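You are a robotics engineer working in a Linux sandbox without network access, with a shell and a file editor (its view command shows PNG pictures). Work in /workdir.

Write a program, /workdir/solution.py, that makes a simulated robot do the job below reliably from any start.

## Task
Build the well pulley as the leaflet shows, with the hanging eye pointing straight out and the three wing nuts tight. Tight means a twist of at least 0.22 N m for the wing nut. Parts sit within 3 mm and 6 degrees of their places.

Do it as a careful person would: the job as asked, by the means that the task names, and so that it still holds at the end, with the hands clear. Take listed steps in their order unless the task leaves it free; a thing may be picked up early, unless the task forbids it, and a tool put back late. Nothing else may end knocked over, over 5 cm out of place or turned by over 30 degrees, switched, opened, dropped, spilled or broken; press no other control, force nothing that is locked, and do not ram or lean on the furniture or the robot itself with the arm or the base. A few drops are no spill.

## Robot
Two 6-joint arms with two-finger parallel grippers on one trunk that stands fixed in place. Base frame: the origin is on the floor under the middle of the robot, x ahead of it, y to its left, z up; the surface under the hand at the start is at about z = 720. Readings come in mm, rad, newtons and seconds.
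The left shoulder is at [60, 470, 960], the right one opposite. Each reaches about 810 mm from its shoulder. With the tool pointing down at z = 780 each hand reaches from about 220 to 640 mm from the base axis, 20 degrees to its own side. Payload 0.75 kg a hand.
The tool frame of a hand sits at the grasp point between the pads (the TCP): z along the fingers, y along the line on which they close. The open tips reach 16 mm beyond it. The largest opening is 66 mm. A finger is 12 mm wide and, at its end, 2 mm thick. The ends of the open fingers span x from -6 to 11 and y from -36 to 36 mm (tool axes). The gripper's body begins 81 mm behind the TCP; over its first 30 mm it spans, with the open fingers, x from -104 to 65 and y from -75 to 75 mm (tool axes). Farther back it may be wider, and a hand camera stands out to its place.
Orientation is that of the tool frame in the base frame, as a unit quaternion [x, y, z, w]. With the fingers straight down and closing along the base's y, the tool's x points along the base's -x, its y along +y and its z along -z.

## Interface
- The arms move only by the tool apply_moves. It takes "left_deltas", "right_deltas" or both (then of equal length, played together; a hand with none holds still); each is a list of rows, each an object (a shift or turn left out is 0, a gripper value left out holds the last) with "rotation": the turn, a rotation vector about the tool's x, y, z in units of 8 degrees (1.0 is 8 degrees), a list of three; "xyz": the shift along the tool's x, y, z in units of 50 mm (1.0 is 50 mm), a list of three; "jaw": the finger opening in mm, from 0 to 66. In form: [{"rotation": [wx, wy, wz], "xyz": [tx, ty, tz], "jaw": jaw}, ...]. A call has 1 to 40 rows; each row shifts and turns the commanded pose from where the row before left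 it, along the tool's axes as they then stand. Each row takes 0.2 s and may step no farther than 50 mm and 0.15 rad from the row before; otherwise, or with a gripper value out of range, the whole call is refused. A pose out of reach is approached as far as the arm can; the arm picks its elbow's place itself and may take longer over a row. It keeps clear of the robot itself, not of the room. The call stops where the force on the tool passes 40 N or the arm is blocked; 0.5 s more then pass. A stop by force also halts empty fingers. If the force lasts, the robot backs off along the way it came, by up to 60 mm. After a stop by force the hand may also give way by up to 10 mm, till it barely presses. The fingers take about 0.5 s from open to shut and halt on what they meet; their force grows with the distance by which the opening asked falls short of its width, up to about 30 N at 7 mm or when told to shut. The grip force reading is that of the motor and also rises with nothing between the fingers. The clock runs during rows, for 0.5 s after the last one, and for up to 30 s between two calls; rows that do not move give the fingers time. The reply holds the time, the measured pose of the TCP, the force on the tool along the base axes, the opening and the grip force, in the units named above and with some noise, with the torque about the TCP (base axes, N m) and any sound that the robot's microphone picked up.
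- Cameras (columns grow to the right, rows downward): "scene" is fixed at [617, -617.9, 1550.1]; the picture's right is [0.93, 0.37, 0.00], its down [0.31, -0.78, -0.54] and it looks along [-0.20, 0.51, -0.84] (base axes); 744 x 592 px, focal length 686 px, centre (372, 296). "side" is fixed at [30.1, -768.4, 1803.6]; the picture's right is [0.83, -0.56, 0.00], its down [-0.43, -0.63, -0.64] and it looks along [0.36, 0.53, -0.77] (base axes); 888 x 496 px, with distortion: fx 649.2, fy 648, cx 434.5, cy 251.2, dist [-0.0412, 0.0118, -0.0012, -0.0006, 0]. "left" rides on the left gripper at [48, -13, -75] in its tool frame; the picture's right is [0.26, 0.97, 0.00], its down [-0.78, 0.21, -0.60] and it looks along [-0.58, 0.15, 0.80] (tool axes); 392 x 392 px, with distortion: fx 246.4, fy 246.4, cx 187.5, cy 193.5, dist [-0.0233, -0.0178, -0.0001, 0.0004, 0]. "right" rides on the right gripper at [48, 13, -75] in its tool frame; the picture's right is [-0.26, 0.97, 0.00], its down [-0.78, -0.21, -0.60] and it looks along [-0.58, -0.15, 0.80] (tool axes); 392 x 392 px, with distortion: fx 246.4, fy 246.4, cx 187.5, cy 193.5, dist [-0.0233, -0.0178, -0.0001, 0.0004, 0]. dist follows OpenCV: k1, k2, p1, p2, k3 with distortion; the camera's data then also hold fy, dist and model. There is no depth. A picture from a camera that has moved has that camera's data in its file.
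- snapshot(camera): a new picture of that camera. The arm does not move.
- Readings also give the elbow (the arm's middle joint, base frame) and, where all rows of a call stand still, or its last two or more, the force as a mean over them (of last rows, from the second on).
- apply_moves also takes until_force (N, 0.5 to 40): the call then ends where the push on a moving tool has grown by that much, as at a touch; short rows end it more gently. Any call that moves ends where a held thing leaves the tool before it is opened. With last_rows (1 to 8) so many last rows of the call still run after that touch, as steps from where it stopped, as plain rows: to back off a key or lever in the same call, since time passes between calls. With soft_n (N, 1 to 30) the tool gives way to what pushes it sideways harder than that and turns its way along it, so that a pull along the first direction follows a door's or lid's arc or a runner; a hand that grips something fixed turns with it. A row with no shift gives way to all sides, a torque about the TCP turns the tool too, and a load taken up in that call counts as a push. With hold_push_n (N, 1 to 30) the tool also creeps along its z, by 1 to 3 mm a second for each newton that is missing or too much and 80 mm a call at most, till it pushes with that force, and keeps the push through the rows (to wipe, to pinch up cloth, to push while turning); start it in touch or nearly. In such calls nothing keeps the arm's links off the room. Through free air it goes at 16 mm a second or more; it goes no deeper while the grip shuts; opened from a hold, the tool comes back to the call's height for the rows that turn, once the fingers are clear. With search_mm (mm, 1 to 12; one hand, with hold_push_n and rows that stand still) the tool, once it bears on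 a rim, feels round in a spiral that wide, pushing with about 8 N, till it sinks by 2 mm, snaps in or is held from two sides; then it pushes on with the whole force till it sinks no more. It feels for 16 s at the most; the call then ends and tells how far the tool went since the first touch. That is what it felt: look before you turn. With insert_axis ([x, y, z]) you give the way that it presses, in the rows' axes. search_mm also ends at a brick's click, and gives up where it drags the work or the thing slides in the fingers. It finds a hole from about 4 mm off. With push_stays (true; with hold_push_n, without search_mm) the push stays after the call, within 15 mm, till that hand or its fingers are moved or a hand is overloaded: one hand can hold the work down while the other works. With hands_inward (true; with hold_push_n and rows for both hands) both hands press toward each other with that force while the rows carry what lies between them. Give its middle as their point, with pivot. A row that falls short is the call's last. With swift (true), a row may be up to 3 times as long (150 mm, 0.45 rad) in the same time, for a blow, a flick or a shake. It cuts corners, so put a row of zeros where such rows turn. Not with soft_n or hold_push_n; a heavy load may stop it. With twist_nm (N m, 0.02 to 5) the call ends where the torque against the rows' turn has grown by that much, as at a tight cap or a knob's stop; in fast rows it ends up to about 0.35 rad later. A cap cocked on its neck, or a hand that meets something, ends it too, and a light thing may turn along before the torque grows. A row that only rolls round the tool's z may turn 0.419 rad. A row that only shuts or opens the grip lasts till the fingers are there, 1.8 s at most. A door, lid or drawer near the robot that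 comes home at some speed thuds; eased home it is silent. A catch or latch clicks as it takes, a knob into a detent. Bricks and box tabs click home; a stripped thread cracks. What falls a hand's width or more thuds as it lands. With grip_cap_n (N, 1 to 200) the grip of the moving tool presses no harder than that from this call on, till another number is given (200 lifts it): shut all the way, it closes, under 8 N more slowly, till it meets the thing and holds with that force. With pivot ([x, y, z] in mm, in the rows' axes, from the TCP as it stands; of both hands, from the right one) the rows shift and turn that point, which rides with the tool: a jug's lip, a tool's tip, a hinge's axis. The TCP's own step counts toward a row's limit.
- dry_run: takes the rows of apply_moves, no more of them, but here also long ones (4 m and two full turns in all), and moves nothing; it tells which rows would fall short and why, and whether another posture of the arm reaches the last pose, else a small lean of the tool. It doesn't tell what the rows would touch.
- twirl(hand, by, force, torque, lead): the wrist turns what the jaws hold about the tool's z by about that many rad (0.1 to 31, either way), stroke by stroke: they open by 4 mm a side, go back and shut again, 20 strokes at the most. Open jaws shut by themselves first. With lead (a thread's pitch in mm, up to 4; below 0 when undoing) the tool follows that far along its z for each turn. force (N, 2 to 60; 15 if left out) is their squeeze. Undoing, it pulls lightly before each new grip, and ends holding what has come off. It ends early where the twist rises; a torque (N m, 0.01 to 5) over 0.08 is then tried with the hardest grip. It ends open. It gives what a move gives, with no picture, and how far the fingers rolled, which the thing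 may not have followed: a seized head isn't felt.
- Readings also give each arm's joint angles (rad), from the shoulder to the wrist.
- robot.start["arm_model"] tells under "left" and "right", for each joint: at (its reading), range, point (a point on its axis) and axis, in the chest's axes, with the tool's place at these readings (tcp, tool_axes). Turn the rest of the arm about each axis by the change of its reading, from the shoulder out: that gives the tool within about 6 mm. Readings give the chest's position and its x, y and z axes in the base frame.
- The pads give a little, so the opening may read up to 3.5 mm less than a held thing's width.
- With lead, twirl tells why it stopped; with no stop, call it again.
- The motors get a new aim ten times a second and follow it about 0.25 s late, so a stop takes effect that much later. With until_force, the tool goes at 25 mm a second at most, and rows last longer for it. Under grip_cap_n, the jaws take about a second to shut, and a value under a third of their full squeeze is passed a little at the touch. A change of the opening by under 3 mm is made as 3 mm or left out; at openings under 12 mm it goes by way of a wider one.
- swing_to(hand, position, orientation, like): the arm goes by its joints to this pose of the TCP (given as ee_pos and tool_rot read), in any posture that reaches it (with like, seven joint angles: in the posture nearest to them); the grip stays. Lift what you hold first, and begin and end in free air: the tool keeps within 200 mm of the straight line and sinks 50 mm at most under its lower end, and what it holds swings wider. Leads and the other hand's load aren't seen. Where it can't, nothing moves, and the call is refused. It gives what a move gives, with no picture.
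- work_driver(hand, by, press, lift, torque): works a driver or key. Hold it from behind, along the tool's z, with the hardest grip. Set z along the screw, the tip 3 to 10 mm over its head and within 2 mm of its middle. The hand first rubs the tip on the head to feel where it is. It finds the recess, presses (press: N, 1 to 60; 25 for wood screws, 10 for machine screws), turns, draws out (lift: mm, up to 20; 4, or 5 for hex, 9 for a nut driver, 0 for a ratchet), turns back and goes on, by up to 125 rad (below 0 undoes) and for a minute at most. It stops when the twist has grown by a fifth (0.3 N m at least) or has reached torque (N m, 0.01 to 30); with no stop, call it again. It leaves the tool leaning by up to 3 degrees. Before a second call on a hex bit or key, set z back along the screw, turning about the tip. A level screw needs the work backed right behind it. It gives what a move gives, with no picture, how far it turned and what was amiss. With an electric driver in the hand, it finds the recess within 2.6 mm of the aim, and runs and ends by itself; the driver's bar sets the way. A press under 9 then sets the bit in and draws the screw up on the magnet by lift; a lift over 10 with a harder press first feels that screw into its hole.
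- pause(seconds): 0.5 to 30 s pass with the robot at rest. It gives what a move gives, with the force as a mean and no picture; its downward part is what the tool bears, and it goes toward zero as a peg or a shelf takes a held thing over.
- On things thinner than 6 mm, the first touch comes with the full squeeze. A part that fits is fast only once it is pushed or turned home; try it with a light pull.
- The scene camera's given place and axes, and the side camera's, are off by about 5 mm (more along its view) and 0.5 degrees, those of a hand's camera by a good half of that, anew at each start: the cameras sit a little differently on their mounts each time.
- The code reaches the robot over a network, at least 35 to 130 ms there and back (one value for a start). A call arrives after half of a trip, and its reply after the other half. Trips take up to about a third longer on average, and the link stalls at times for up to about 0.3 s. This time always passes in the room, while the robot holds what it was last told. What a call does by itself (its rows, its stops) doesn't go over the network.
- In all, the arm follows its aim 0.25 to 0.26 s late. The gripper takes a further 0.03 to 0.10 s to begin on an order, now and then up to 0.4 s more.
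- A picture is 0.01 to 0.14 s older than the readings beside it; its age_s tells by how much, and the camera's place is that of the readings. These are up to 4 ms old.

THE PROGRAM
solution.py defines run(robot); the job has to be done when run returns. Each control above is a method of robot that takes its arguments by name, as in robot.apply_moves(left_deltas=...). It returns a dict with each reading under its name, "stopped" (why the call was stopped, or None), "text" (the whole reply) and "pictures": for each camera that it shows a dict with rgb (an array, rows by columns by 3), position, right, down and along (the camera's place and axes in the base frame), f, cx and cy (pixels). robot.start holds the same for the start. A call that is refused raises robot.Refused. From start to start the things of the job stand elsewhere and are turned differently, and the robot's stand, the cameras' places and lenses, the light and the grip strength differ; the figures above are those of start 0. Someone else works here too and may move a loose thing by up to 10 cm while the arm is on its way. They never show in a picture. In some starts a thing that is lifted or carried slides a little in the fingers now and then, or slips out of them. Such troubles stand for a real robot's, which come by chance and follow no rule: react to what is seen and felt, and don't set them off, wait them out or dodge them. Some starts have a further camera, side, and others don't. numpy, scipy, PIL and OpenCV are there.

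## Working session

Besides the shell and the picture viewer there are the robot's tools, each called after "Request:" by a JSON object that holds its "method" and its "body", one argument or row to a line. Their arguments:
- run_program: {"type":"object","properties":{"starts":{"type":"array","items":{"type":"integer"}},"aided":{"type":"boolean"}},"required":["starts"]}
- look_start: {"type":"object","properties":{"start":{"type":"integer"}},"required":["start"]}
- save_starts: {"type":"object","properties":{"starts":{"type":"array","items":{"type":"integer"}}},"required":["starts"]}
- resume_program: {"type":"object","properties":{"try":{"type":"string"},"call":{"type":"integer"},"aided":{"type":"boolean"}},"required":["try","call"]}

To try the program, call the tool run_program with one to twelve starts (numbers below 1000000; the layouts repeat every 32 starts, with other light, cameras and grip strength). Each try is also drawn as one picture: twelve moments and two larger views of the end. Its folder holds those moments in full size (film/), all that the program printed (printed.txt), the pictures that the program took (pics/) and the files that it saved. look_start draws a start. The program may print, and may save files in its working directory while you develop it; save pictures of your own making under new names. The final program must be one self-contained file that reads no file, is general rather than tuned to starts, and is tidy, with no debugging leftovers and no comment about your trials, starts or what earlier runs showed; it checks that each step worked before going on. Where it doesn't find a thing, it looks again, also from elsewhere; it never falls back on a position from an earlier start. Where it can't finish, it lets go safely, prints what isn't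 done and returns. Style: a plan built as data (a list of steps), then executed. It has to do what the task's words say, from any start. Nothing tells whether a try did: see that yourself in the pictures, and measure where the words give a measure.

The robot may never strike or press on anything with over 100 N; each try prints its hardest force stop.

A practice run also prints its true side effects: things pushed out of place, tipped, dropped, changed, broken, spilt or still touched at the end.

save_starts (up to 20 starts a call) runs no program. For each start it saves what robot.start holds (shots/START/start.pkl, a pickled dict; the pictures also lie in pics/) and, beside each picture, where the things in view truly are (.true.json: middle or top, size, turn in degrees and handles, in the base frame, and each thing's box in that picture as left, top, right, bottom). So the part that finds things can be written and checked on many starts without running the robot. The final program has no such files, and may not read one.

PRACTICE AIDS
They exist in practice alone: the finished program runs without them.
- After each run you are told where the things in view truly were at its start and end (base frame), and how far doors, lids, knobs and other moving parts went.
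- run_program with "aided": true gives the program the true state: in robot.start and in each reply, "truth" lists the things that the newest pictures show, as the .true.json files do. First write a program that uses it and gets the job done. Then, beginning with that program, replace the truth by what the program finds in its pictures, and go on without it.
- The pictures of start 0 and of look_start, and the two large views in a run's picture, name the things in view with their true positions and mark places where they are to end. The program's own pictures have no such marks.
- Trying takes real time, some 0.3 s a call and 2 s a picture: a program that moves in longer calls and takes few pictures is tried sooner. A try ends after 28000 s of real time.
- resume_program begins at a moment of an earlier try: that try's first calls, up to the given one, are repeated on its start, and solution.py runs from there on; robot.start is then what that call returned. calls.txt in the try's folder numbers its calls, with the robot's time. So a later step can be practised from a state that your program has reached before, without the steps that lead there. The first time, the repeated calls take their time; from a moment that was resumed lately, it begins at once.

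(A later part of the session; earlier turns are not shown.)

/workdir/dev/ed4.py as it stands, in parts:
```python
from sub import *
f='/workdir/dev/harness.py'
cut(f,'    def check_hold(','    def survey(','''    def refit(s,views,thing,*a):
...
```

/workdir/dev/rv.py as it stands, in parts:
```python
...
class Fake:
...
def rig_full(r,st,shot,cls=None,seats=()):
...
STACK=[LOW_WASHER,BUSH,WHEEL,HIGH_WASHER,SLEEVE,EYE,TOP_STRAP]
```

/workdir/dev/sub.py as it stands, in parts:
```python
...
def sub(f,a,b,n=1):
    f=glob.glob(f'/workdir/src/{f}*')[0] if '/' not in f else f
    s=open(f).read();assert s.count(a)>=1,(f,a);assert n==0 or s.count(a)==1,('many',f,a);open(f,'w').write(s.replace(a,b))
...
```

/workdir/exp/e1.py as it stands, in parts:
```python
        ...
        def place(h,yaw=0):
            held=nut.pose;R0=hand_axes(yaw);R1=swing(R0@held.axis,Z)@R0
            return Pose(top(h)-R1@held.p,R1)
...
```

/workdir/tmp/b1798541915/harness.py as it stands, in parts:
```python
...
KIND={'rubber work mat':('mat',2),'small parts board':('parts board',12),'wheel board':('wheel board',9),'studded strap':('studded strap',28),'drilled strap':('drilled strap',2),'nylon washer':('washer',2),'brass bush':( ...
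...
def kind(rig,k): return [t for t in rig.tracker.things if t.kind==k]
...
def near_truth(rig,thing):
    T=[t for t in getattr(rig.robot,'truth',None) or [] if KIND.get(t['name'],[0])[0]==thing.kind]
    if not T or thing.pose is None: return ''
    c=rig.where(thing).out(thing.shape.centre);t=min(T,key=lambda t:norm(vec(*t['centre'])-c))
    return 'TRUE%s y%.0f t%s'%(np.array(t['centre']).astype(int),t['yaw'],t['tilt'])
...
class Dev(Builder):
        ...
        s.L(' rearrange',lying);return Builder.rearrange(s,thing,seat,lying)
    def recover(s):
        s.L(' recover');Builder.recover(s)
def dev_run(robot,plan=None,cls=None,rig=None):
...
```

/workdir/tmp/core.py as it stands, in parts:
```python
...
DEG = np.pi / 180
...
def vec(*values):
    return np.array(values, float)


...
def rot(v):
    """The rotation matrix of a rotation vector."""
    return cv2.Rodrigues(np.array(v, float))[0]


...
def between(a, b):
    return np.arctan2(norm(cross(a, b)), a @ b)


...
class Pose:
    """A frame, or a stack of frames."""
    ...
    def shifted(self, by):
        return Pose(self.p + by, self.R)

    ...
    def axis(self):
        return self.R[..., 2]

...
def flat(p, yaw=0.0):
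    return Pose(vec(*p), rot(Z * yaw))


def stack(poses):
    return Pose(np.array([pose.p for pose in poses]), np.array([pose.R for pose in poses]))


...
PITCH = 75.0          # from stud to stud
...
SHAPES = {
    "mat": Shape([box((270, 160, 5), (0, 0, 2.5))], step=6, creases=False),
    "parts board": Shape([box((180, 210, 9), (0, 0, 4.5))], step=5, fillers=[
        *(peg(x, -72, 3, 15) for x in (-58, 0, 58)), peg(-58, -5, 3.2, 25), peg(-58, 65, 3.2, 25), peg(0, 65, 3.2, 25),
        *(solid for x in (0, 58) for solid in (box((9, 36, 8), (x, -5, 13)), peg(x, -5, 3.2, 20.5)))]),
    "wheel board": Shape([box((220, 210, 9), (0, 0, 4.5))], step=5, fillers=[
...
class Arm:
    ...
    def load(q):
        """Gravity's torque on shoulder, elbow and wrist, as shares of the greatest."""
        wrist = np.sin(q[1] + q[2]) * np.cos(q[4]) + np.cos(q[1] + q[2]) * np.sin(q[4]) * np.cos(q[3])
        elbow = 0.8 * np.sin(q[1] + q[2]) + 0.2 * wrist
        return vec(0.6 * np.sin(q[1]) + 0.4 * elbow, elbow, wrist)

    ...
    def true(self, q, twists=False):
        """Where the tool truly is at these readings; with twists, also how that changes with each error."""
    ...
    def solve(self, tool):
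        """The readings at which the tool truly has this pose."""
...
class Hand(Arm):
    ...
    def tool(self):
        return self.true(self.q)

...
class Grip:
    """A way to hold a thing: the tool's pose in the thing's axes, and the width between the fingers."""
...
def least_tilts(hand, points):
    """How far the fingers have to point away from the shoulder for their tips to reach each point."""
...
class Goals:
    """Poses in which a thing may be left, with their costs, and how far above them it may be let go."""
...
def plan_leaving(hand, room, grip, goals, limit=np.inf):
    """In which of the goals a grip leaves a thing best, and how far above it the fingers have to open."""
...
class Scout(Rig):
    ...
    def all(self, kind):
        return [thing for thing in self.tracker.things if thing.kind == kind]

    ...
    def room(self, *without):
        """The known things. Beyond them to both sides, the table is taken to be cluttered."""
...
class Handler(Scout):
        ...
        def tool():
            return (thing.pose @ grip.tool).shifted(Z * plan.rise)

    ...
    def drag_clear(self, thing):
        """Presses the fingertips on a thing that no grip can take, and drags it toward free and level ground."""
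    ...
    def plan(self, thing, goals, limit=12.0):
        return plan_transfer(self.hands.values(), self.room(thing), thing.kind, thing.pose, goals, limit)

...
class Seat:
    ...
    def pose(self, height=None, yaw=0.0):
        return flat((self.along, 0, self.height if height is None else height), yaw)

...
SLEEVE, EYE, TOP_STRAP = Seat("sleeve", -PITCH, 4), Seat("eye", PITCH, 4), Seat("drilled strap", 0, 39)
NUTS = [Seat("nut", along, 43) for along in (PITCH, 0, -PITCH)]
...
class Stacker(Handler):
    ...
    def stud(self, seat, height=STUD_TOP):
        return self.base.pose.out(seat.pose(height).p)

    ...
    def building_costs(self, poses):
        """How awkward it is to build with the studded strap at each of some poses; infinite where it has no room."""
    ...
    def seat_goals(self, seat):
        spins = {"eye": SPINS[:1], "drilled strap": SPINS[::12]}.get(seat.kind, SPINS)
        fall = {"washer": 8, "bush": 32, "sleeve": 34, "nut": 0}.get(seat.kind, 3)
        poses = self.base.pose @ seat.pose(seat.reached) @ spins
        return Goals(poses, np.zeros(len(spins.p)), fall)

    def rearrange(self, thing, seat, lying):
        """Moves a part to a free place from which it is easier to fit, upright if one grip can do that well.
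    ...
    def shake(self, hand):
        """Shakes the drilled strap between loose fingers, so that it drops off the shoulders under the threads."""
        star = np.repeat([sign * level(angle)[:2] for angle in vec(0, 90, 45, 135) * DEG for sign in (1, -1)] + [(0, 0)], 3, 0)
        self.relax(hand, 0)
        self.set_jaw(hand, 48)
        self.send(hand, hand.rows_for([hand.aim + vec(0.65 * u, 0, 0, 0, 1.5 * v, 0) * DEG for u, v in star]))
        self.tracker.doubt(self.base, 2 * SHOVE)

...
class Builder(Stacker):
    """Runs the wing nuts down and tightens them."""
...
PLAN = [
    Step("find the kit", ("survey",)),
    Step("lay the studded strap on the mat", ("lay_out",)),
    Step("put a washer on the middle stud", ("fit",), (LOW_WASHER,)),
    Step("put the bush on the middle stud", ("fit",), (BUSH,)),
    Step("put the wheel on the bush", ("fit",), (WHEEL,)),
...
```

```bash
cd /workdir; cat src/p*.py > tmp/core.py; cd dev; cat > q26.py <<'EOF'
from rv import *
def rig_truth(n):
    d=f'/workdir/shots/{n}';st=pickle.load(open(d+'/start.pkl','rb'));rig=Builder(Fake(st))
    T={}
    for f in glob.glob(d+'/pics/*.true.json'):
        for t in json.load(open(f))['things']:
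            if t['name'] in KIND: T[(t['name'],tuple(t['centre']))]=t
    used=[]
    for t in T.values():
        k,h=KIND[t['name']]
        th=next((x for x in rig.tracker.things if x.kind==k and x not in used),None)
        if th is None: continue
        used.append(th);p=vec(*t['centre'])
        if k=='eye':
            R=rot(Z*t['yaw']*DEG)@rot(Y*t['tilt']*DEG);th.pose=Pose(p-R@SHAPES[k].centre,R)
        elif t['tilt']>1:
            R=rot(Z*t['yaw']*DEG)@rot(X*t['tilt']*DEG);th.pose=Pose(p-R@SHAPES[k].centre,R)
        else:
            p[2]=t['foot_top_z'][0]
            if k=='leaflet': p=p-rot(Z*t['yaw']*DEG)@Y*96.5
            th.pose=flat(p,t['yaw']*DEG)
        if th is rig.base: th.pose=th.pose@flat(Z*0,np.pi*(th.pose.yaw>0))
    return rig
if __name__=='__main__':
  for n in eval(sys.argv[1]):
    rig=rig_truth(n);s=rig
    places = [flat((x, y, 5), turn * DEG) for x in range(-48, 49, 8) for y in range(-58, 11, 17) for turn in range(-18, 19, 6)]
    places = stack([place for place in places if np.all(np.abs(place.out(np.outer((-PITCH, PITCH), X))[:, :2]) < (125, 60))])
    poses=s.mat.pose@places;costs=s.building_costs(poses);c0=s.building_costs(s.base.pose[None])[0]
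    out='%d base %s c0 %.0f min %.0f'%(n,s.base.pose.p[:2].round(),c0,costs.min())
    if c0>costs.min()+8:
        goals=Goals(poses,(costs-costs.min())/4,1.5);plan=s.plan(s.base,goals)
        if plan is None: print(out,'NO PLAN');continue
        grip=Grip((plan.like@plan.grip.tool).shifted(Z*plan.rise),8)
        leave=plan_leaving(plan.hand,s.room(s.base),grip,goals);s.base.pose=poses[leave.index]
        out+=' -> %s y%.0f c%.0f'%(s.base.pose.p[:2].round(),s.base.pose.yaw/DEG,costs[leave.index])
    studs=np.array([s.stud(x) for x in NUTS]);out+=' tilts L%s R%s'%tuple((least_tilts(h,studs)/DEG).round().astype(int) for h in s.hands.values())
    for seat in STACK:
        th=next((t for t in s.all(seat.kind) if t.holder is None and t.pose is not None),None)
        if th is None: out+=' %s:unseen'%seat.kind[:3];continue
        if abs(th.pose.axis[2])>.8:
            p=s.plan(th,s.seat_goals(seat),16.);out+=' %s:%s'%(seat.kind[:3],p and '%s%.1f'%(p.hand.name[0],p.cost))
        th.pose,th.holder=seat.pose(),s.base;s.seated[seat]=th
    print(out,flush=True)
EOF
(python3 q26.py "range(0,16)" > ../tmp/o1.txt 2>&1 &); python3 q26.py "range(16,32)" > ../tmp/o2.txt 2>&1; sleep 20; cat ../tmp/o1.txt ../tmp/o2.txt
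```

```text
0 base [557. -28.] c0 42 min 20 -> [499. -37.] y-89 c20 tilts L[41 23  8] R[ 0  8 23] was:r0.5 bus:r0.8 whe:l0.9 was:r0.5 sle:r1.5 eye:r0.0 dri:l2.8
1 base [439. -83.] c0 12 min 3 -> [400. -68.] y-88 c3 tilts L[32 13  0] R[0 0 0] was:r0.2 whe:l0.4 was:r0.1 sle:r0.6 eye:r0.0 dri:l0.8
2 base [565. -25.] c0 47 min 22 -> [507. -33.] y-90 c22 tilts L[41 23  8] R[ 0 10 25] was:r0.6 whe:l0.9 was:r0.6 eye:r0.3 dri:l1.7
3 base [422. -42.] c0 5 min 0 tilts L[28 11  0] R[0 0 9] was:r0.2 bus:r0.5 whe:l0.3 was:r0.1 sle:r0.9 eye:r0.0 dri:l0.6
4 base [554. -31.] c0 41 min 18 -> [496. -39.] y-90 c18 tilts L[41 22  7] R[ 0  7 22] was:r0.4 whe:l0.9 was:r0.4 sle:r1.4 eye:r0.0 dri:l2.9
5 base [515. -25.] c0 26 min 9 -> [457. -33.] y-90 c9 tilts L[32 14  0] R[ 0  1 16] was:r0.3 bus:r0.6 whe:l0.5 was:r0.2 sle:r1.1 eye:r0.0 dri:l0.8
6 base [441. -82.] c0 8 min 2 tilts L[42 23  6] R[0 0 3] was:r0.2 bus:r0.5 whe:l0.9 was:r0.1 eye:r0.3 dri:l1.4
7 base [533. -90.] c0 56 min 13 -> [473. -44.] y-88 c13 tilts L[38 19  4] R[ 0  2 16] was:r0.3 bus:r0.7 whe:l0.7 was:r0.3 sle:r1.1 eye:r0.0 dri:l1.2
8 base [515.  25.] c0 28 min 11 -> [457.  33.] y-90 c11 tilts L[16  1  0] R[ 0 14 32] was:r0.8 bus:r1.0 whe:l0.1 was:r0.9 sle:r2.0 eye:r0.1 dri:l0.2
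9 base [515.  25.] c0 28 min 11 -> [457.  33.] y-90 c11 tilts L[16  1  0] R[ 0 14 32] was:r0.8 bus:r1.0 whe:l0.1 was:r0.9 sle:r2.0 eye:r0.1 dri:l0.2
10 base [465. -75.] c0 17 min 3 -> [407. -67.] y-90 c3 tilts L[32 14  0] R[0 0 1] was:r0.2 bus:r0.5 whe:l0.5 was:r0.2 sle:r0.6 eye:r0.0 dri:l0.8
11 base [451. -48.] c0 8 min 2 tilts L[35 17  1] R[ 0  0 12] was:r0.3 bus:r0.6 whe:l0.5 was:r0.3 eye:r0.0 dri:l1.0
12 base [515.  75.] c0 36 min 10 -> [457.  35.] y-90 c10 tilts L[16  0  0] R[ 0 15 32] was:r0.8 whe:l0.1 was:r0.8 eye:r0.1 dri:l0.1
13 base [496. -35.] c0 19 min 6 -> [438. -52.] y-89 c6 tilts L[33 15  0] R[0 0 9] was:r0.2 bus:r0.5 whe:l0.5 was:r0.2 sle:r0.8 eye:r0.0 dri:l0.9
14 base [446. -88.] c0 9 min 2 tilts L[45 25  9] R[0 0 3] was:r0.2 bus:r0.5 whe:l1.1 was:r0.2 eye:r0.0 dri:l1.6
15 base [465.  75.] c0 22 min 8 -> [424.  27.] y-84 c8 tilts L[13  0  0] R[ 0  8 23] was:r0.5 bus:r0.8 whe:l0.1 was:r0.5 sle:r1.5 eye:r0.0 dri:l0.2
16 base [465. -75.] c0 17 min 3 -> [407. -67.] y-90 c3 tilts L[32 14  0] R[0 0 1] was:r0.2 bus:r0.5 whe:l0.5 was:r0.2 sle:r0.6 eye:r0.0 dri:l0.8
17 base [547. -39.] c0 39 min 16 -> [489. -46.] y-83 c16 tilts L[43 23  6] R[ 0  4 17] was:r0.4 bus:r0.6 whe:l0.9 was:r0.4 eye:r0.1 dri:l1.5
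18 base [524. -37.] c0 27 min 10 -> [466. -42.] y-85 c10 tilts L[37 18  1] R[ 0  1 15] was:r0.3 bus:r0.6 whe:l0.6 was:r0.2 sle:r1.0 eye:r0.0 dri:l1.0
19 base [435. -85.] c0 7 min 1 tilts L[42 22  6] R[0 0 2] was:r0.2 whe:l0.9 was:r0.2 sle:r0.7 eye:r0.0 dri:l1.3
20 base [439. 141.] c0 inf min 4 -> [407.  -7.] y-90 c4 tilts L[17  1  0] R[ 0  0 14] was:r0.3 bus:r0.5 whe:l0.1 was:r0.2 eye:r0.0 dri:l0.3
21 base [465. -25.] c0 12 min 4 -> [407. -49.] y-90 c4 tilts L[28 10  0] R[0 0 5] was:r0.2 bus:r0.5 whe:l0.3 was:r0.1 sle:r0.7 eye:r0.0 dri:l0.6
22 base [507. -29.] c0 23 min 7 -> [449. -46.] y-89 c7 tilts L[34 16  0] R[ 0  0 12] was:r0.3 whe:l0.6 was:r0.2 sle:r0.9 eye:r0.0 dri:l0.9
23 base [565. -25.] c0 47 min 22 -> [507. -33.] y-90 c22 tilts L[41 23  9] R[ 0 10 25] was:r0.6 bus:r0.8 whe:l0.9 was:r0.6 sle:r1.5 eye:r0.1 dri:l7.7
24 base [515. -25.] c0 26 min 9 -> [457. -33.] y-90 c9 tilts L[32 14  0] R[ 0  1 16] was:r0.3 bus:r0.6 whe:l0.5 was:r0.2 eye:r0.0 dri:l0.8
25 base [565.  25.] c0 44 min 24 -> [507. -23.] y-90 c24 tilts L[39 21  7] R[ 0 12 27] was:r0.6 bus:r0.9 whe:l0.8 was:r0.6 eye:r0.1 dri:l1.4
26 base [454.   2.] c0 16 min 3 -> [396. -30.] y-90 c3 tilts L[21  4  0] R[0 0 7] was:r0.2 bus:r0.5 whe:l0.1 was:r0.1 sle:r0.8 eye:r0.0 dri:l0.4
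27 base [515. -25.] c0 26 min 9 -> [457. -33.] y-90 c9 tilts L[32 14  0] R[ 0  1 16] was:r0.3 bus:r0.6 whe:l0.5 was:r0.2 sle:r1.1 eye:r0.0 dri:l0.8
28 base [493.  12.] c0 24 min 6 -> [439. -33.] y-85 c6 tilts L[29 11  0] R[ 0  0 12] was:r0.3 bus:r0.6 whe:l0.3 was:r0.2 sle:r0.9 eye:r0.0 dri:l0.6
29 base [465. -75.] c0 17 min 3 -> [407. -67.] y-90 c3 tilts L[32 14  0] R[0 0 1] was:r0.2 whe:l0.4 was:r0.1 sle:r0.6 eye:r0.0 dri:l0.8
30 base [465. -75.] c0 17 min 3 -> [407. -67.] y-90 c3 tilts L[32 14  0] R[0 0 1] was:r0.2 bus:r0.5 whe:l0.5 was:r0.1 eye:r0.0 dri:l0.8
31 base [446. -89.] c0 8 min 2 tilts L[47 25  7] R[0 0 2] was:r0.2 bus:r0.5 whe:l1.1 was:r0.2 sle:r0.7 eye:r0.0 dri:l1.4
```

```bash
cd /workdir/dev; cat > q27.py <<'EOF'
from rv import *
rig,S,L=rig_full(24,106,202,seats=STACK)
nut=min(rig.all('nut'),key=lambda t:norm(t.pose.p-vec(425,-442,726)))
print(nut.pose.p,nut.pose.tilt/DEG)
seat=NUTS[2]
t0=time.time()
p=rig.plan(nut,rig.seat_goals(seat),16.);print(p and (p.cost,p.grip.width),time.time()-t0)
class Stop(Exception): pass
def take(thing,plan,*a): print('take',plan.cost,plan.grip.width,plan.rise,between((thing.pose@plan.like@plan.grip.tool).axis,-Z)/DEG);raise Stop
rig.take=take
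try: print(rig.rearrange(nut,seat,True))
except Stop: pass
print(time.time()-t0)
def reach_for(hand,thing,tool,*a): print('reach',hand.name,tool().p,between(tool().axis,-Z)/DEG,a);hand.q=hand.solve(tool())
rig.reach_for=reach_for
rig.lower=lambda *a:print('lower')
rig.straight=lambda hand,goal,*a,**k:print('straight',goal.p-hand.tool.p)
rig.rise=lambda *a:None
rig.drag_clear(nut);print(nut.pose.p,rig.parts_board.pose.p,rig.parts_board.pose.yaw/DEG)
EOF
python3 q27.py
```

```text
[ 424.7 -450.9  730.7] 117.32591454354346
None 0.11623215675354004
take 7.45672346424687 39 0.0 3.3666838269597315
4.961628198623657
reach right [ 427.9 -447.2  753.9] 1.2205326290994463e-14 (0, 3)
lower
straight [  6.5 -24.1  -2. ]
[ 429.4 -468.3  730.7] [ 406.5 -341.2  720. ] -93.18087938505901
```

```bash
cd /workdir/dev; python3 - <<'EOF'
from sub import *
sub('/workdir/dev/harness.py',"    def recover(s):\n","""    def shake(s,hand):
        Builder.shake(s,hand);s.L(' shake w%.1f'%hand.width,[t['foot_top_z'] for t in getattr(s.robot,'truth',[]) if t['name']=='drilled strap'])
    def bed_strap(s):
        try: Builder.bed_strap(s)
        finally: t=s.seated[TOP_STRAP];s.L(' bedded',t.pose.out(np.outer((-PITCH,PITCH),X))[:,2],near_truth(s,t),[t['foot_top_z'] for t in getattr(s.robot,'truth',[]) if t['name']=='drilled strap'])
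    def drag_clear(s,thing):
        s.L(' DRAG');Builder.drag_clear(s,thing)
    def recover(s):
""")
EOF
cd /workdir; dev/mk.sh exp/full.py
```

```text
(no output)
```

Request:
{"method": "run_program", "body": {
  "starts": [96,101,103,106,121,151,142,140],
  "aided": true
}}

```text
start 96: the program ran to its end; ended at 2620 s after 1698 calls; force stops 0; side effects: none; picture: runs/026_start96/film.png
truly, at the start (base frame, mm): studded strap middle [557.0, -27.0, 753.0], turned -89.0 degrees; nylon washer middle [510.0, -290.0, 739.0], turned -90.0 degrees; nylon washer middle [510.0, -348.0, 739.0], turned -90.0 degrees; brass bush middle [422.0, -359.0, 742.0], turned -79.0 degrees; pulley wheel middle [525.0, 200.0, 742.0], turned -145.0 degrees; spacer sleeve middle [440.0, -259.0, 747.0], turned -121.0 degrees; hanging eye middle [580.0, -319.0, 745.0], turned -90.0 degrees; drilled strap middle [507.0, 348.0, 739.0], turned 2.0 degrees; wing nut middle [543.0, -230.0, 735.0], turned 98.0 degrees; wing nut middle [552.0, -397.0, 728.0], turned -124.0 degrees; wing nut middle [426.0, -315.0, 735.0], turned 144.0 degrees; small parts board middle [515.0, -290.0, 732.0], turned -90.0 degrees; rubber work mat middle [557.0, -27.0, 722.0], turned -89.0 degrees; wheel board middle [509.0, 278.0, 729.0], turned -88.0 degrees; leaflet middle [750.0, -10.0, 853.0], turned -90.0 degrees
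truly, at the end (base frame, mm): studded strap middle [532.0, -12.0, 753.0], turned -98.0 degrees; nylon washer middle [532.0, -12.0, 731.0], turned -36.0 degrees; nylon washer middle [532.0, -12.0, 762.0], turned -32.0 degrees; brass bush middle [532.0, -13.0, 746.0], turned 23.0 degrees; pulley wheel middle [532.0, -12.0, 746.0], turned -124.0 degrees; spacer sleeve middle [542.0, 61.0, 747.0], turned -36.0 degrees; hanging eye middle [519.0, -113.0, 747.0], turned -98.0 degrees; drilled strap middle [532.0, -12.0, 766.0], turned -97.0 degrees; wing nut middle [522.0, -86.0, 778.0], turned -176.0 degrees; wing nut middle [542.0, 61.0, 778.0], turned -44.0 degrees; wing nut middle [532.0, -12.0, 778.0], turned 56.0 degrees; wheel board middle [509.0, 278.0, 729.0], turned -88.0 degrees; small parts board middle [520.0, -288.0, 732.0], turned -90.0 degrees; blue t-shirt middle [564.0, -656.0, 765.0], its own corners (two of the hem, then the upper outer ends) [[663.0, -700.0, 722.0], [630.0, -681.0, 721.0], [660.0, -616.0, 750.0], [661.0, -631.0, 724.0]], the middle of its top edge [505.0, -634.0, 798.0], 12% lying open
calls 1698 cpu 130 ['705:the fingers shut to 0.0 mm on the nut', '1352:the pulley is not where it was seen', '1524:the nut took only 0.20 N m', '1606:the nut took only 0.23 N m'] {75.0: 0.47, 0: 0.37, -75.0: 0.45}

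start 101: the program ran to its end; ended at 3737 s after 1125 calls; force stops 0; side effects: none; picture: runs/026_start101/film.png
truly, at the start (base frame, mm): studded strap middle [515.0, -25.0, 753.0], turned -90.0 degrees; nylon washer middle [453.0, -287.0, 739.0], turned -85.0 degrees; nylon washer middle [459.0, -345.0, 739.0], turned -85.0 degrees; brass bush middle [425.0, -245.0, 742.0], turned -108.0 degrees; pulley wheel middle [472.0, 234.0, 742.0], turned -88.0 degrees; spacer sleeve middle [476.0, -202.0, 747.0], turned 20.0 degrees; hanging eye middle [526.0, -310.0, 745.0], turned -85.0 degrees; drilled strap middle [468.0, 349.0, 739.0], turned 2.0 degrees; wing nut middle [399.0, -197.0, 730.0], turned -172.0 degrees; wing nut middle [387.0, -294.0, 739.0], turned -85.0 degrees; wing nut middle [392.0, -351.0, 739.0], turned -85.0 degrees; rubber work mat middle [515.0, -25.0, 722.0], turned -90.0 degrees; small parts board middle [458.0, -287.0, 732.0], turned -85.0 degrees; leaflet middle [700.0, -10.0, 853.0], turned -90.0 degrees; wheel board middle [470.0, 279.0, 729.0], turned -88.0 degrees
truly, at the end (base frame, mm): studded strap middle [515.0, -25.0, 753.0], turned -90.0 degrees; nylon washer middle [453.0, -287.0, 739.0], turned -85.0 degrees; nylon washer middle [459.0, -345.0, 739.0], turned -85.0 degrees; brass bush middle [425.0, -245.0, 742.0], turned -108.0 degrees; pulley wheel middle [472.0, 234.0, 742.0], turned -88.0 degrees; spacer sleeve middle [476.0, -202.0, 747.0], turned 20.0 degrees; hanging eye middle [526.0, -310.0, 745.0], turned -85.0 degrees; drilled strap middle [468.0, 349.0, 739.0], turned 2.0 degrees; wing nut middle [399.0, -197.0, 730.0], turned -172.0 degrees; wing nut middle [387.0, -294.0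, 739.0], turned -85.0 degrees; wing nut middle [392.0, -351.0, 739.0], turned -85.0 degrees; small parts board middle [458.0, -287.0, 732.0], turned -85.0 degrees; wheel board middle [470.0, 279.0, 729.0], turned -88.0 degrees; blue t-shirt middle [514.0, -656.0, 765.0], its own corners (two of the hem, then the upper outer ends) [[613.0, -700.0, 722.0], [580.0, -681.0, 721.0], [610.0, -616.0, 750.0], [611.0, -631.0, 724.0]], the middle of its top edge [455.0, -634.0, 798.0], 12% lying open
calls 1125 cpu 801 ['159:the nut is nowhere to be seen', '340:the nut is nowhere to be seen', '504:the nut is nowhere to be seen', '686:the nut is nowhere to be seen', '816:the nut is nowhere to be seen', '976:the nut is nowhere to be seen', '1121:the nut is nowhere to be seen', 'Not done: find the kit; lay the studded strap on the mat; pu'] {}

start 103: the program ran to its end; ended at 2206 s after 1443 calls; force stops 0; side effects: none; picture: runs/026_start103/film.png
truly, at the start (base frame, mm): studded strap middle [533.0, -90.0, 753.0], turned -88.0 degrees; nylon washer middle [510.0, -340.0, 739.0], turned -90.0 degrees; nylon washer middle [510.0, -398.0, 739.0], turned -90.0 degrees; brass bush middle [496.0, -296.0, 742.0], turned -37.0 degrees; pulley wheel middle [523.0, 184.0, 742.0], turned 82.0 degrees; spacer sleeve middle [549.0, -270.0, 747.0], turned -38.0 degrees; hanging eye middle [605.0, -401.0, 736.0], turned 152.0 degrees; drilled strap middle [506.0, 292.0, 739.0], turned -4.0 degrees; wing nut middle [622.0, -290.0, 733.0], turned 12.0 degrees; wing nut middle [443.0, -340.0, 739.0], turned -90.0 degrees; wing nut middle [443.0, -398.0, 739.0], turned -90.0 degrees; rubber work mat middle [533.0, -90.0, 722.0], turned -88.0 degrees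; small parts board middle [515.0, -340.0, 732.0], turned -90.0 degrees; wheel board middle [501.0, 222.0, 729.0], turned -94.0 degrees; leaflet middle [750.0, -60.0, 853.0], turned -90.0 degrees
truly, at the end (base frame, mm): studded strap middle [502.0, -34.0, 753.0], turned -123.0 degrees; nylon washer middle [502.0, -34.0, 731.0], turned -128.0 degrees; nylon washer middle [502.0, -34.0, 762.0], turned -85.0 degrees; brass bush middle [502.0, -34.0, 746.0], turned -141.0 degrees; pulley wheel middle [502.0, -34.0, 746.0], turned 93.0 degrees; spacer sleeve middle [542.0, 28.0, 747.0], turned -79.0 degrees; hanging eye middle [448.0, -120.0, 747.0], turned -120.0 degrees; drilled strap middle [502.0, -33.0, 766.0], turned -122.0 degrees; wing nut middle [542.0, 28.0, 778.0], turned 112.0 degrees; wing nut middle [462.0, -96.0, 778.0], turned 174.0 degrees; wing nut middle [502.0, -34.0, 778.0], turned -149.0 degrees; small parts board middle [515.0, -340.0, 732.0], turned -91.0 degrees; wheel board middle [501.0, 222.0, 729.0], turned -94.0 degrees
calls 1443 cpu 123 ['163:the washer is not seen on its seat', '891:the nut took only 0.29 N m', '985:no grip takes the nut to its stud', '1130:no grip takes the nut to its stud', '1297:the pulley is not where it was seen'] {75.0: 0.44, 0: 0.44, -75.0: 0.41}

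start 106: the program ran to its end; ended at 1863 s after 1196 calls; force stops 0; side effects: none; picture: runs/026_start106/film.png
truly, at the start (base frame, mm): studded strap middle [465.0, -75.0, 753.0], turned -90.0 degrees; nylon washer middle [403.0, -340.0, 739.0], turned -93.0 degrees; nylon washer middle [399.0, -398.0, 739.0], turned -93.0 degrees; brass bush middle [505.0, -264.0, 742.0], turned 178.0 degrees; pulley wheel middle [421.0, 189.0, 742.0], turned -95.0 degrees; spacer sleeve middle [467.0, -257.0, 747.0], turned -95.0 degrees; hanging eye middle [502.0, -417.0, 736.0], turned -142.0 degrees; drilled strap middle [430.0, 304.0, 739.0], turned -5.0 degrees; wing nut middle [352.0, -239.0, 728.0], turned 85.0 degrees; wing nut middle [336.0, -336.0, 739.0], turned -93.0 degrees; wing nut middle [426.0, -441.0, 726.0], turned 177.0 degrees; rubber work mat middle [465.0, -75.0, 722.0], turned -90.0 degrees; small parts board middle [408.0, -340.0, 732.0], turned -93.0 degrees; wheel board middle [424.0, 234.0, 729.0], turned -95.0 degrees; leaflet middle [650.0, -60.0, 853.0], turned -90.0 degrees
truly, at the end (base frame, mm): studded strap middle [414.0, -68.0, 753.0], turned -100.0 degrees; nylon washer middle [413.0, -68.0, 762.0], turned -14.0 degrees; nylon washer middle [414.0, -68.0, 731.0], turned -58.0 degrees; pulley wheel middle [414.0, -69.0, 746.0], turned -87.0 degrees; spacer sleeve middle [426.0, 5.0, 747.0], turned 11.0 degrees; hanging eye middle [396.0, -169.0, 747.0], turned -99.0 degrees; drilled strap middle [414.0, -68.0, 766.0], turned 80.0 degrees; wing nut middle [414.0, -68.0, 778.0], turned -22.0 degrees; wing nut middle [401.0, -141.0, 778.0], turned -3.0 degrees; wing nut middle [427.0, 5.0, 778.0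], turned 149.0 degrees; small parts board middle [408.0, -340.0, 732.0], turned -93.0 degrees; wheel board middle [423.0, 235.0, 729.0], turned -95.0 degrees; low wooden stool middle [613.0, 550.0, 790.0], turned -93.0 degrees; blue t-shirt middle [464.0, -706.0, 765.0], its own corners (two of the hem, then the upper outer ends) [[563.0, -750.0, 722.0], [530.0, -731.0, 721.0], [560.0, -666.0, 750.0], [561.0, -681.0, 724.0]], the middle of its top edge [405.0, -684.0, 798.0], 12% lying open
calls 1196 cpu 119 ['1112:the nut took only 0.29 N m'] {75.0: 0.48, 0: 0.45, -75.0: 0.41}

start 121: the program ran to its end; ended at 3336 s after 2168 calls; force stops 0; side effects: none; picture: runs/026_start121/film.png
truly, at the start (base frame, mm): studded strap middle [565.0, 25.0, 753.0], turned -90.0 degrees; nylon washer middle [510.0, -240.0, 739.0], turned -90.0 degrees; nylon washer middle [510.0, -298.0, 739.0], turned -90.0 degrees; brass bush middle [549.0, -191.0, 742.0], turned 146.0 degrees; pulley wheel middle [521.0, 292.0, 742.0], turned -81.0 degrees; spacer sleeve middle [390.0, -215.0, 728.0], turned 77.0 degrees; hanging eye middle [580.0, -269.0, 745.0], turned -90.0 degrees; drilled strap middle [503.0, 405.0, 739.0], turned 9.0 degrees; wing nut middle [443.0, -182.0, 739.0], turned -90.0 degrees; wing nut middle [443.0, -240.0, 739.0], turned -90.0 degrees; wing nut middle [449.0, -286.0, 735.0], turned -2.0 degrees; rubber work mat middle [565.0, 25.0, 722.0], turned -90.0 degrees; small parts board middle [515.0, -240.0, 732.0], turned -90.0 degrees; wheel board middle [514.0, 336.0, 729.0], turned -81.0 degrees; leaflet middle [750.0, 40.0, 853.0], turned -90.0 degrees
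truly, at the end (base frame, mm): studded strap middle [533.0, 25.0, 753.0], turned -110.0 degrees; nylon washer middle [533.0, 25.0, 762.0], turned -44.0 degrees; nylon washer middle [532.0, 25.0, 731.0], turned -22.0 degrees; brass bush middle [533.0, 25.0, 746.0], turned 115.0 degrees; pulley wheel middle [533.0, 25.0, 746.0], turned -81.0 degrees; spacer sleeve middle [558.0, 95.0, 746.0], turned -126.0 degrees; hanging eye middle [498.0, -71.0, 747.0], turned -109.0 degrees; drilled strap middle [533.0, 25.0, 766.0], turned 70.0 degrees; wing nut middle [533.0, 25.0, 778.0], turned 68.0 degrees; wing nut middle [507.0, -44.0, 778.0], turned -112.0 degrees; wing nut middle [552.0, -203.0, 739.0], turned -152.0 degrees; wheel board middle [514.0, 336.0, 729.0], turned -81.0 degrees; small parts board middle [516.0, -237.0, 732.0], turned -90.0 degrees; blue t-shirt middle [563.0, -606.0, 765.0], its own corners (two of the hem, then the upper outer ends) [[663.0, -650.0, 722.0], [630.0, -631.0, 721.0], [660.0, -566.0, 750.0], [660.0, -581.0, 724.0]], the middle of its top edge [505.0, -584.0, 798.0], 12% lying open
calls 2168 cpu 166 ['1127:the nut took only 0.31 N m', '1324:no grip takes the nut to its stud', '1457:no grip takes the nut to its stud', '1596:no grip takes the nut to its stud', '1727:no grip takes the nut to its stud', '1869:no grip takes the nut to its stud', '2012:no grip takes the nut to its stud', '2165:no grip takes the nut to its stud', 'Not done: tighten a wing nut over the sleeve; check the pull'] {75.0: 0.44, 0: 0.39}

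start 151: the program ran to its end; ended at 3306 s after 2162 calls; force stops 0; side effects: none; picture: runs/026_start151/film.png
truly, at the start (base frame, mm): studded strap middle [565.0, -25.0, 753.0], turned -90.0 degrees; nylon washer middle [520.0, -291.0, 739.0], turned -92.0 degrees; nylon washer middle [518.0, -349.0, 739.0], turned -92.0 degrees; brass bush middle [551.0, -224.0, 742.0], turned 132.0 degrees; pulley wheel middle [525.0, 160.0, 742.0], turned -111.0 degrees; spacer sleeve middle [630.0, -253.0, 747.0], turned 113.0 degrees; hanging eye middle [589.0, -322.0, 745.0], turned -91.0 degrees; drilled strap middle [511.0, 332.0, 739.0], turned -8.0 degrees; wing nut middle [396.0, -337.0, 726.0], turned -98.0 degrees; wing nut middle [453.0, -289.0, 739.0], turned -92.0 degrees; wing nut middle [451.0, -347.0, 739.0], turned -92.0 degrees; small parts board middle [525.0, -291.0, 732.0], turned -92.0 degrees; blue t-shirt middle [564.0, -656.0, 765.0], its own corners (two of the hem, then the upper outer ends) [[663.0, -700.0, 722.0], [630.0, -681.0, 721.0], [660.0, -616.0, 750.0], [661.0, -631.0, 724.0]], the middle of its top edge [505.0, -634.0, 798.0], 12% lying open; rubber work mat middle [565.0, -25.0, 722.0], turned -90.0 degrees; wheel board middle [500.0, 262.0, 729.0], turned -98.0 degrees
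truly, at the end (base frame, mm): studded strap middle [554.0, -29.0, 753.0], turned -139.0 degrees; nylon washer middle [554.0, -29.0, 762.0], turned -68.0 degrees; nylon washer middle [554.0, -29.0, 731.0], turned -79.0 degrees; brass bush middle [554.0, -29.0, 746.0], turned 67.0 degrees; pulley wheel middle [554.0, -30.0, 746.0], turned 160.0 degrees; spacer sleeve middle [609.0, 20.0, 746.0], turned 49.0 degrees; hanging eye middle [478.0, -97.0, 747.0], turned -138.0 degrees; drilled strap middle [555.0, -29.0, 766.0], turned -138.0 degrees; wing nut middle [610.0, 20.0, 785.0], turned 69.0 degrees; wing nut middle [554.0, -29.0, 778.0], turned 56.0 degrees; wing nut middle [499.0, -78.0, 778.0], turned -172.0 degrees; wheel board middle [500.0, 262.0, 729.0], turned -98.0 degrees; small parts board middle [523.0, -291.0, 732.0], turned -92.0 degrees; blue t-shirt middle [564.0, -656.0, 765.0], its own corners (two of the hem, then the upper outer ends) [[663.0, -700.0, 722.0], [630.0, -681.0, 721.0], [660.0, -616.0, 750.0], [661.0, -631.0, 724.0]], the middle of its top edge [505.0, -634.0, 798.0], 12% lying open
calls 2162 cpu 264 ['768:the pulley is not where it was seen', '972:the pulley is not where it was seen', '1035:the pulley is not where it was seen', '1131:the nut took only 0.23 N m', '1302:the studded strap is not where it was seen', '1572:the nut does not go on to its stud', '1880:the nut does not go on to its stud', '1993:the pulley is not where it was seen', '1998:the nut is not seen on its seat', '2078:no grip takes the nut to its stud', '2160:the fingers shut to 0.0 mm on the nut', 'Not done: tighten a wing nut over the sleeve; check the pull'] {75.0: 0.45, 0: 0.47}

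start 142: the program ran to its end; ended at 2519 s after 1632 calls; force stops 0; side effects: none; picture: runs/026_start142/film.png
truly, at the start (base frame, mm): studded strap middle [446.0, -88.0, 753.0], turned -91.0 degrees; nylon washer middle [410.0, -340.0, 739.0], turned -90.0 degrees; nylon washer middle [410.0, -398.0, 739.0], turned -90.0 degrees; brass bush middle [426.0, -253.0, 742.0], turned 162.0 degrees; pulley wheel middle [423.0, 180.0, 742.0], turned -94.0 degrees; spacer sleeve middle [537.0, -264.0, 733.0], turned -104.0 degrees; hanging eye middle [480.0, -369.0, 745.0], turned -90.0 degrees; drilled strap middle [430.0, 295.0, 739.0], turned -4.0 degrees; wing nut middle [389.0, -290.0, 736.0], turned -179.0 degrees; wing nut middle [331.0, -431.0, 733.0], turned 55.0 degrees; wing nut middle [530.0, -374.0, 726.0], turned -88.0 degrees; rubber work mat middle [446.0, -88.0, 722.0], turned -91.0 degrees; small parts board middle [415.0, -340.0, 732.0], turned -90.0 degrees; wheel board middle [425.0, 225.0, 729.0], turned -94.0 degrees; leaflet middle [650.0, -60.0, 853.0], turned -90.0 degrees
truly, at the end (base frame, mm): studded strap middle [460.0, -73.0, 753.0], turned -108.0 degrees; nylon washer middle [460.0, -72.0, 731.0], turned -143.0 degrees; nylon washer middle [460.0, -73.0, 762.0], turned 2.0 degrees; brass bush middle [460.0, -73.0, 746.0], turned 102.0 degrees; pulley wheel middle [460.0, -73.0, 746.0], turned 176.0 degrees; spacer sleeve middle [483.0, -2.0, 747.0], turned -119.0 degrees; hanging eye middle [428.0, -169.0, 747.0], turned -108.0 degrees; drilled strap middle [461.0, -72.0, 766.0], turned 72.0 degrees; wing nut middle [437.0, -143.0, 778.0], turned 7.0 degrees; wing nut middle [483.0, -2.0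, 778.0], turned -5.0 degrees; wing nut middle [460.0, -73.0, 778.0], turned 156.0 degrees; small parts board middle [419.0, -339.0, 732.0], turned -90.0 degrees; wheel board middle [425.0, 225.0, 729.0], turned -94.0 degrees; low wooden stool middle [613.0, 550.0, 790.0], turned -93.0 degrees; blue t-shirt middle [464.0, -706.0, 765.0], its own corners (two of the hem, then the upper outer ends) [[563.0, -750.0, 722.0], [530.0, -731.0, 721.0], [560.0, -666.0, 750.0], [561.0, -681.0, 724.0]], the middle of its top edge [405.0, -684.0, 798.0], 12% lying open
calls 1632 cpu 164 ['1552:the right hand did not get there: stopped in row 3 (right hand): the h'] {75.0: 0.45, 0: 0.45, -75.0: 0.46}

start 140: the program ran to its end; ended at 2364 s after 1557 calls; force stops 0; side effects: none; picture: runs/026_start140/film.png
truly, at the start (base frame, mm): studded strap middle [515.0, 75.0, 753.0], turned -90.0 degrees; nylon washer middle [460.0, -190.0, 739.0], turned -90.0 degrees; nylon washer middle [460.0, -248.0, 739.0], turned -90.0 degrees; brass bush middle [510.0, -79.0, 728.0], turned 3.0 degrees; pulley wheel middle [486.0, 244.0, 741.0], turned -78.0 degrees; spacer sleeve middle [340.0, -211.0, 728.0], turned -94.0 degrees; hanging eye middle [530.0, -219.0, 745.0], turned -90.0 degrees; drilled strap middle [465.0, 430.0, 739.0], turned 0.0 degrees; wing nut middle [415.0, -128.0, 735.0], turned -64.0 degrees; wing nut middle [524.0, -285.0, 728.0], turned 148.0 degrees; wing nut middle [393.0, -248.0, 739.0], turned -90.0 degrees; small parts board middle [465.0, -190.0, 732.0], turned -90.0 degrees; rubber work mat middle [515.0, 75.0, 722.0], turned -90.0 degrees; wheel board middle [465.0, 360.0, 729.0], turned -90.0 degrees; leaflet middle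 [700.0, 90.0, 853.0], turned -90.0 degrees
truly, at the end (base frame, mm): studded strap middle [464.0, 38.0, 753.0], turned -103.0 degrees; nylon washer middle [464.0, 38.0, 762.0], turned -54.0 degrees; nylon washer middle [463.0, 38.0, 731.0], turned -53.0 degrees; brass bush middle [464.0, 38.0, 746.0], turned -166.0 degrees; pulley wheel middle [465.0, 38.0, 746.0], turned -47.0 degrees; spacer sleeve middle [480.0, 110.0, 747.0], turned 59.0 degrees; hanging eye middle [441.0, -62.0, 747.0], turned -103.0 degrees; drilled strap middle [464.0, 38.0, 766.0], turned -102.0 degrees; wing nut middle [464.0, 38.0, 778.0], turned -108.0 degrees; wing nut middle [480.0, 110.0, 778.0], turned 175.0 degrees; wing nut middle [447.0, -34.0, 778.0], turned -97.0 degrees; wheel board middle [465.0, 360.0, 729.0], turned -90.0 degrees; blue t-shirt middle [513.0, -556.0, 765.0], its own corners (two of the hem, then the upper outer ends) [[613.0, -600.0, 722.0], [580.0, -581.0, 721.0], [610.0, -516.0, 750.0], [610.0, -531.0, 724.0]], the middle of its top edge [455.0, -534.0, 798.0], 12% lying open; small parts board middle [464.0, -189.0, 732.0], turned -90.0 degrees
calls 1557 cpu 123 ['854:the fingers met something on their way to the nut', '952:the fingers shut to 0.0 mm on the nut', '1231:no grip takes the nut to its stud', '1482:the nut took only 0.32 N m'] {75.0: 0.47, 0: 0.47, -75.0: 0.46}
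```

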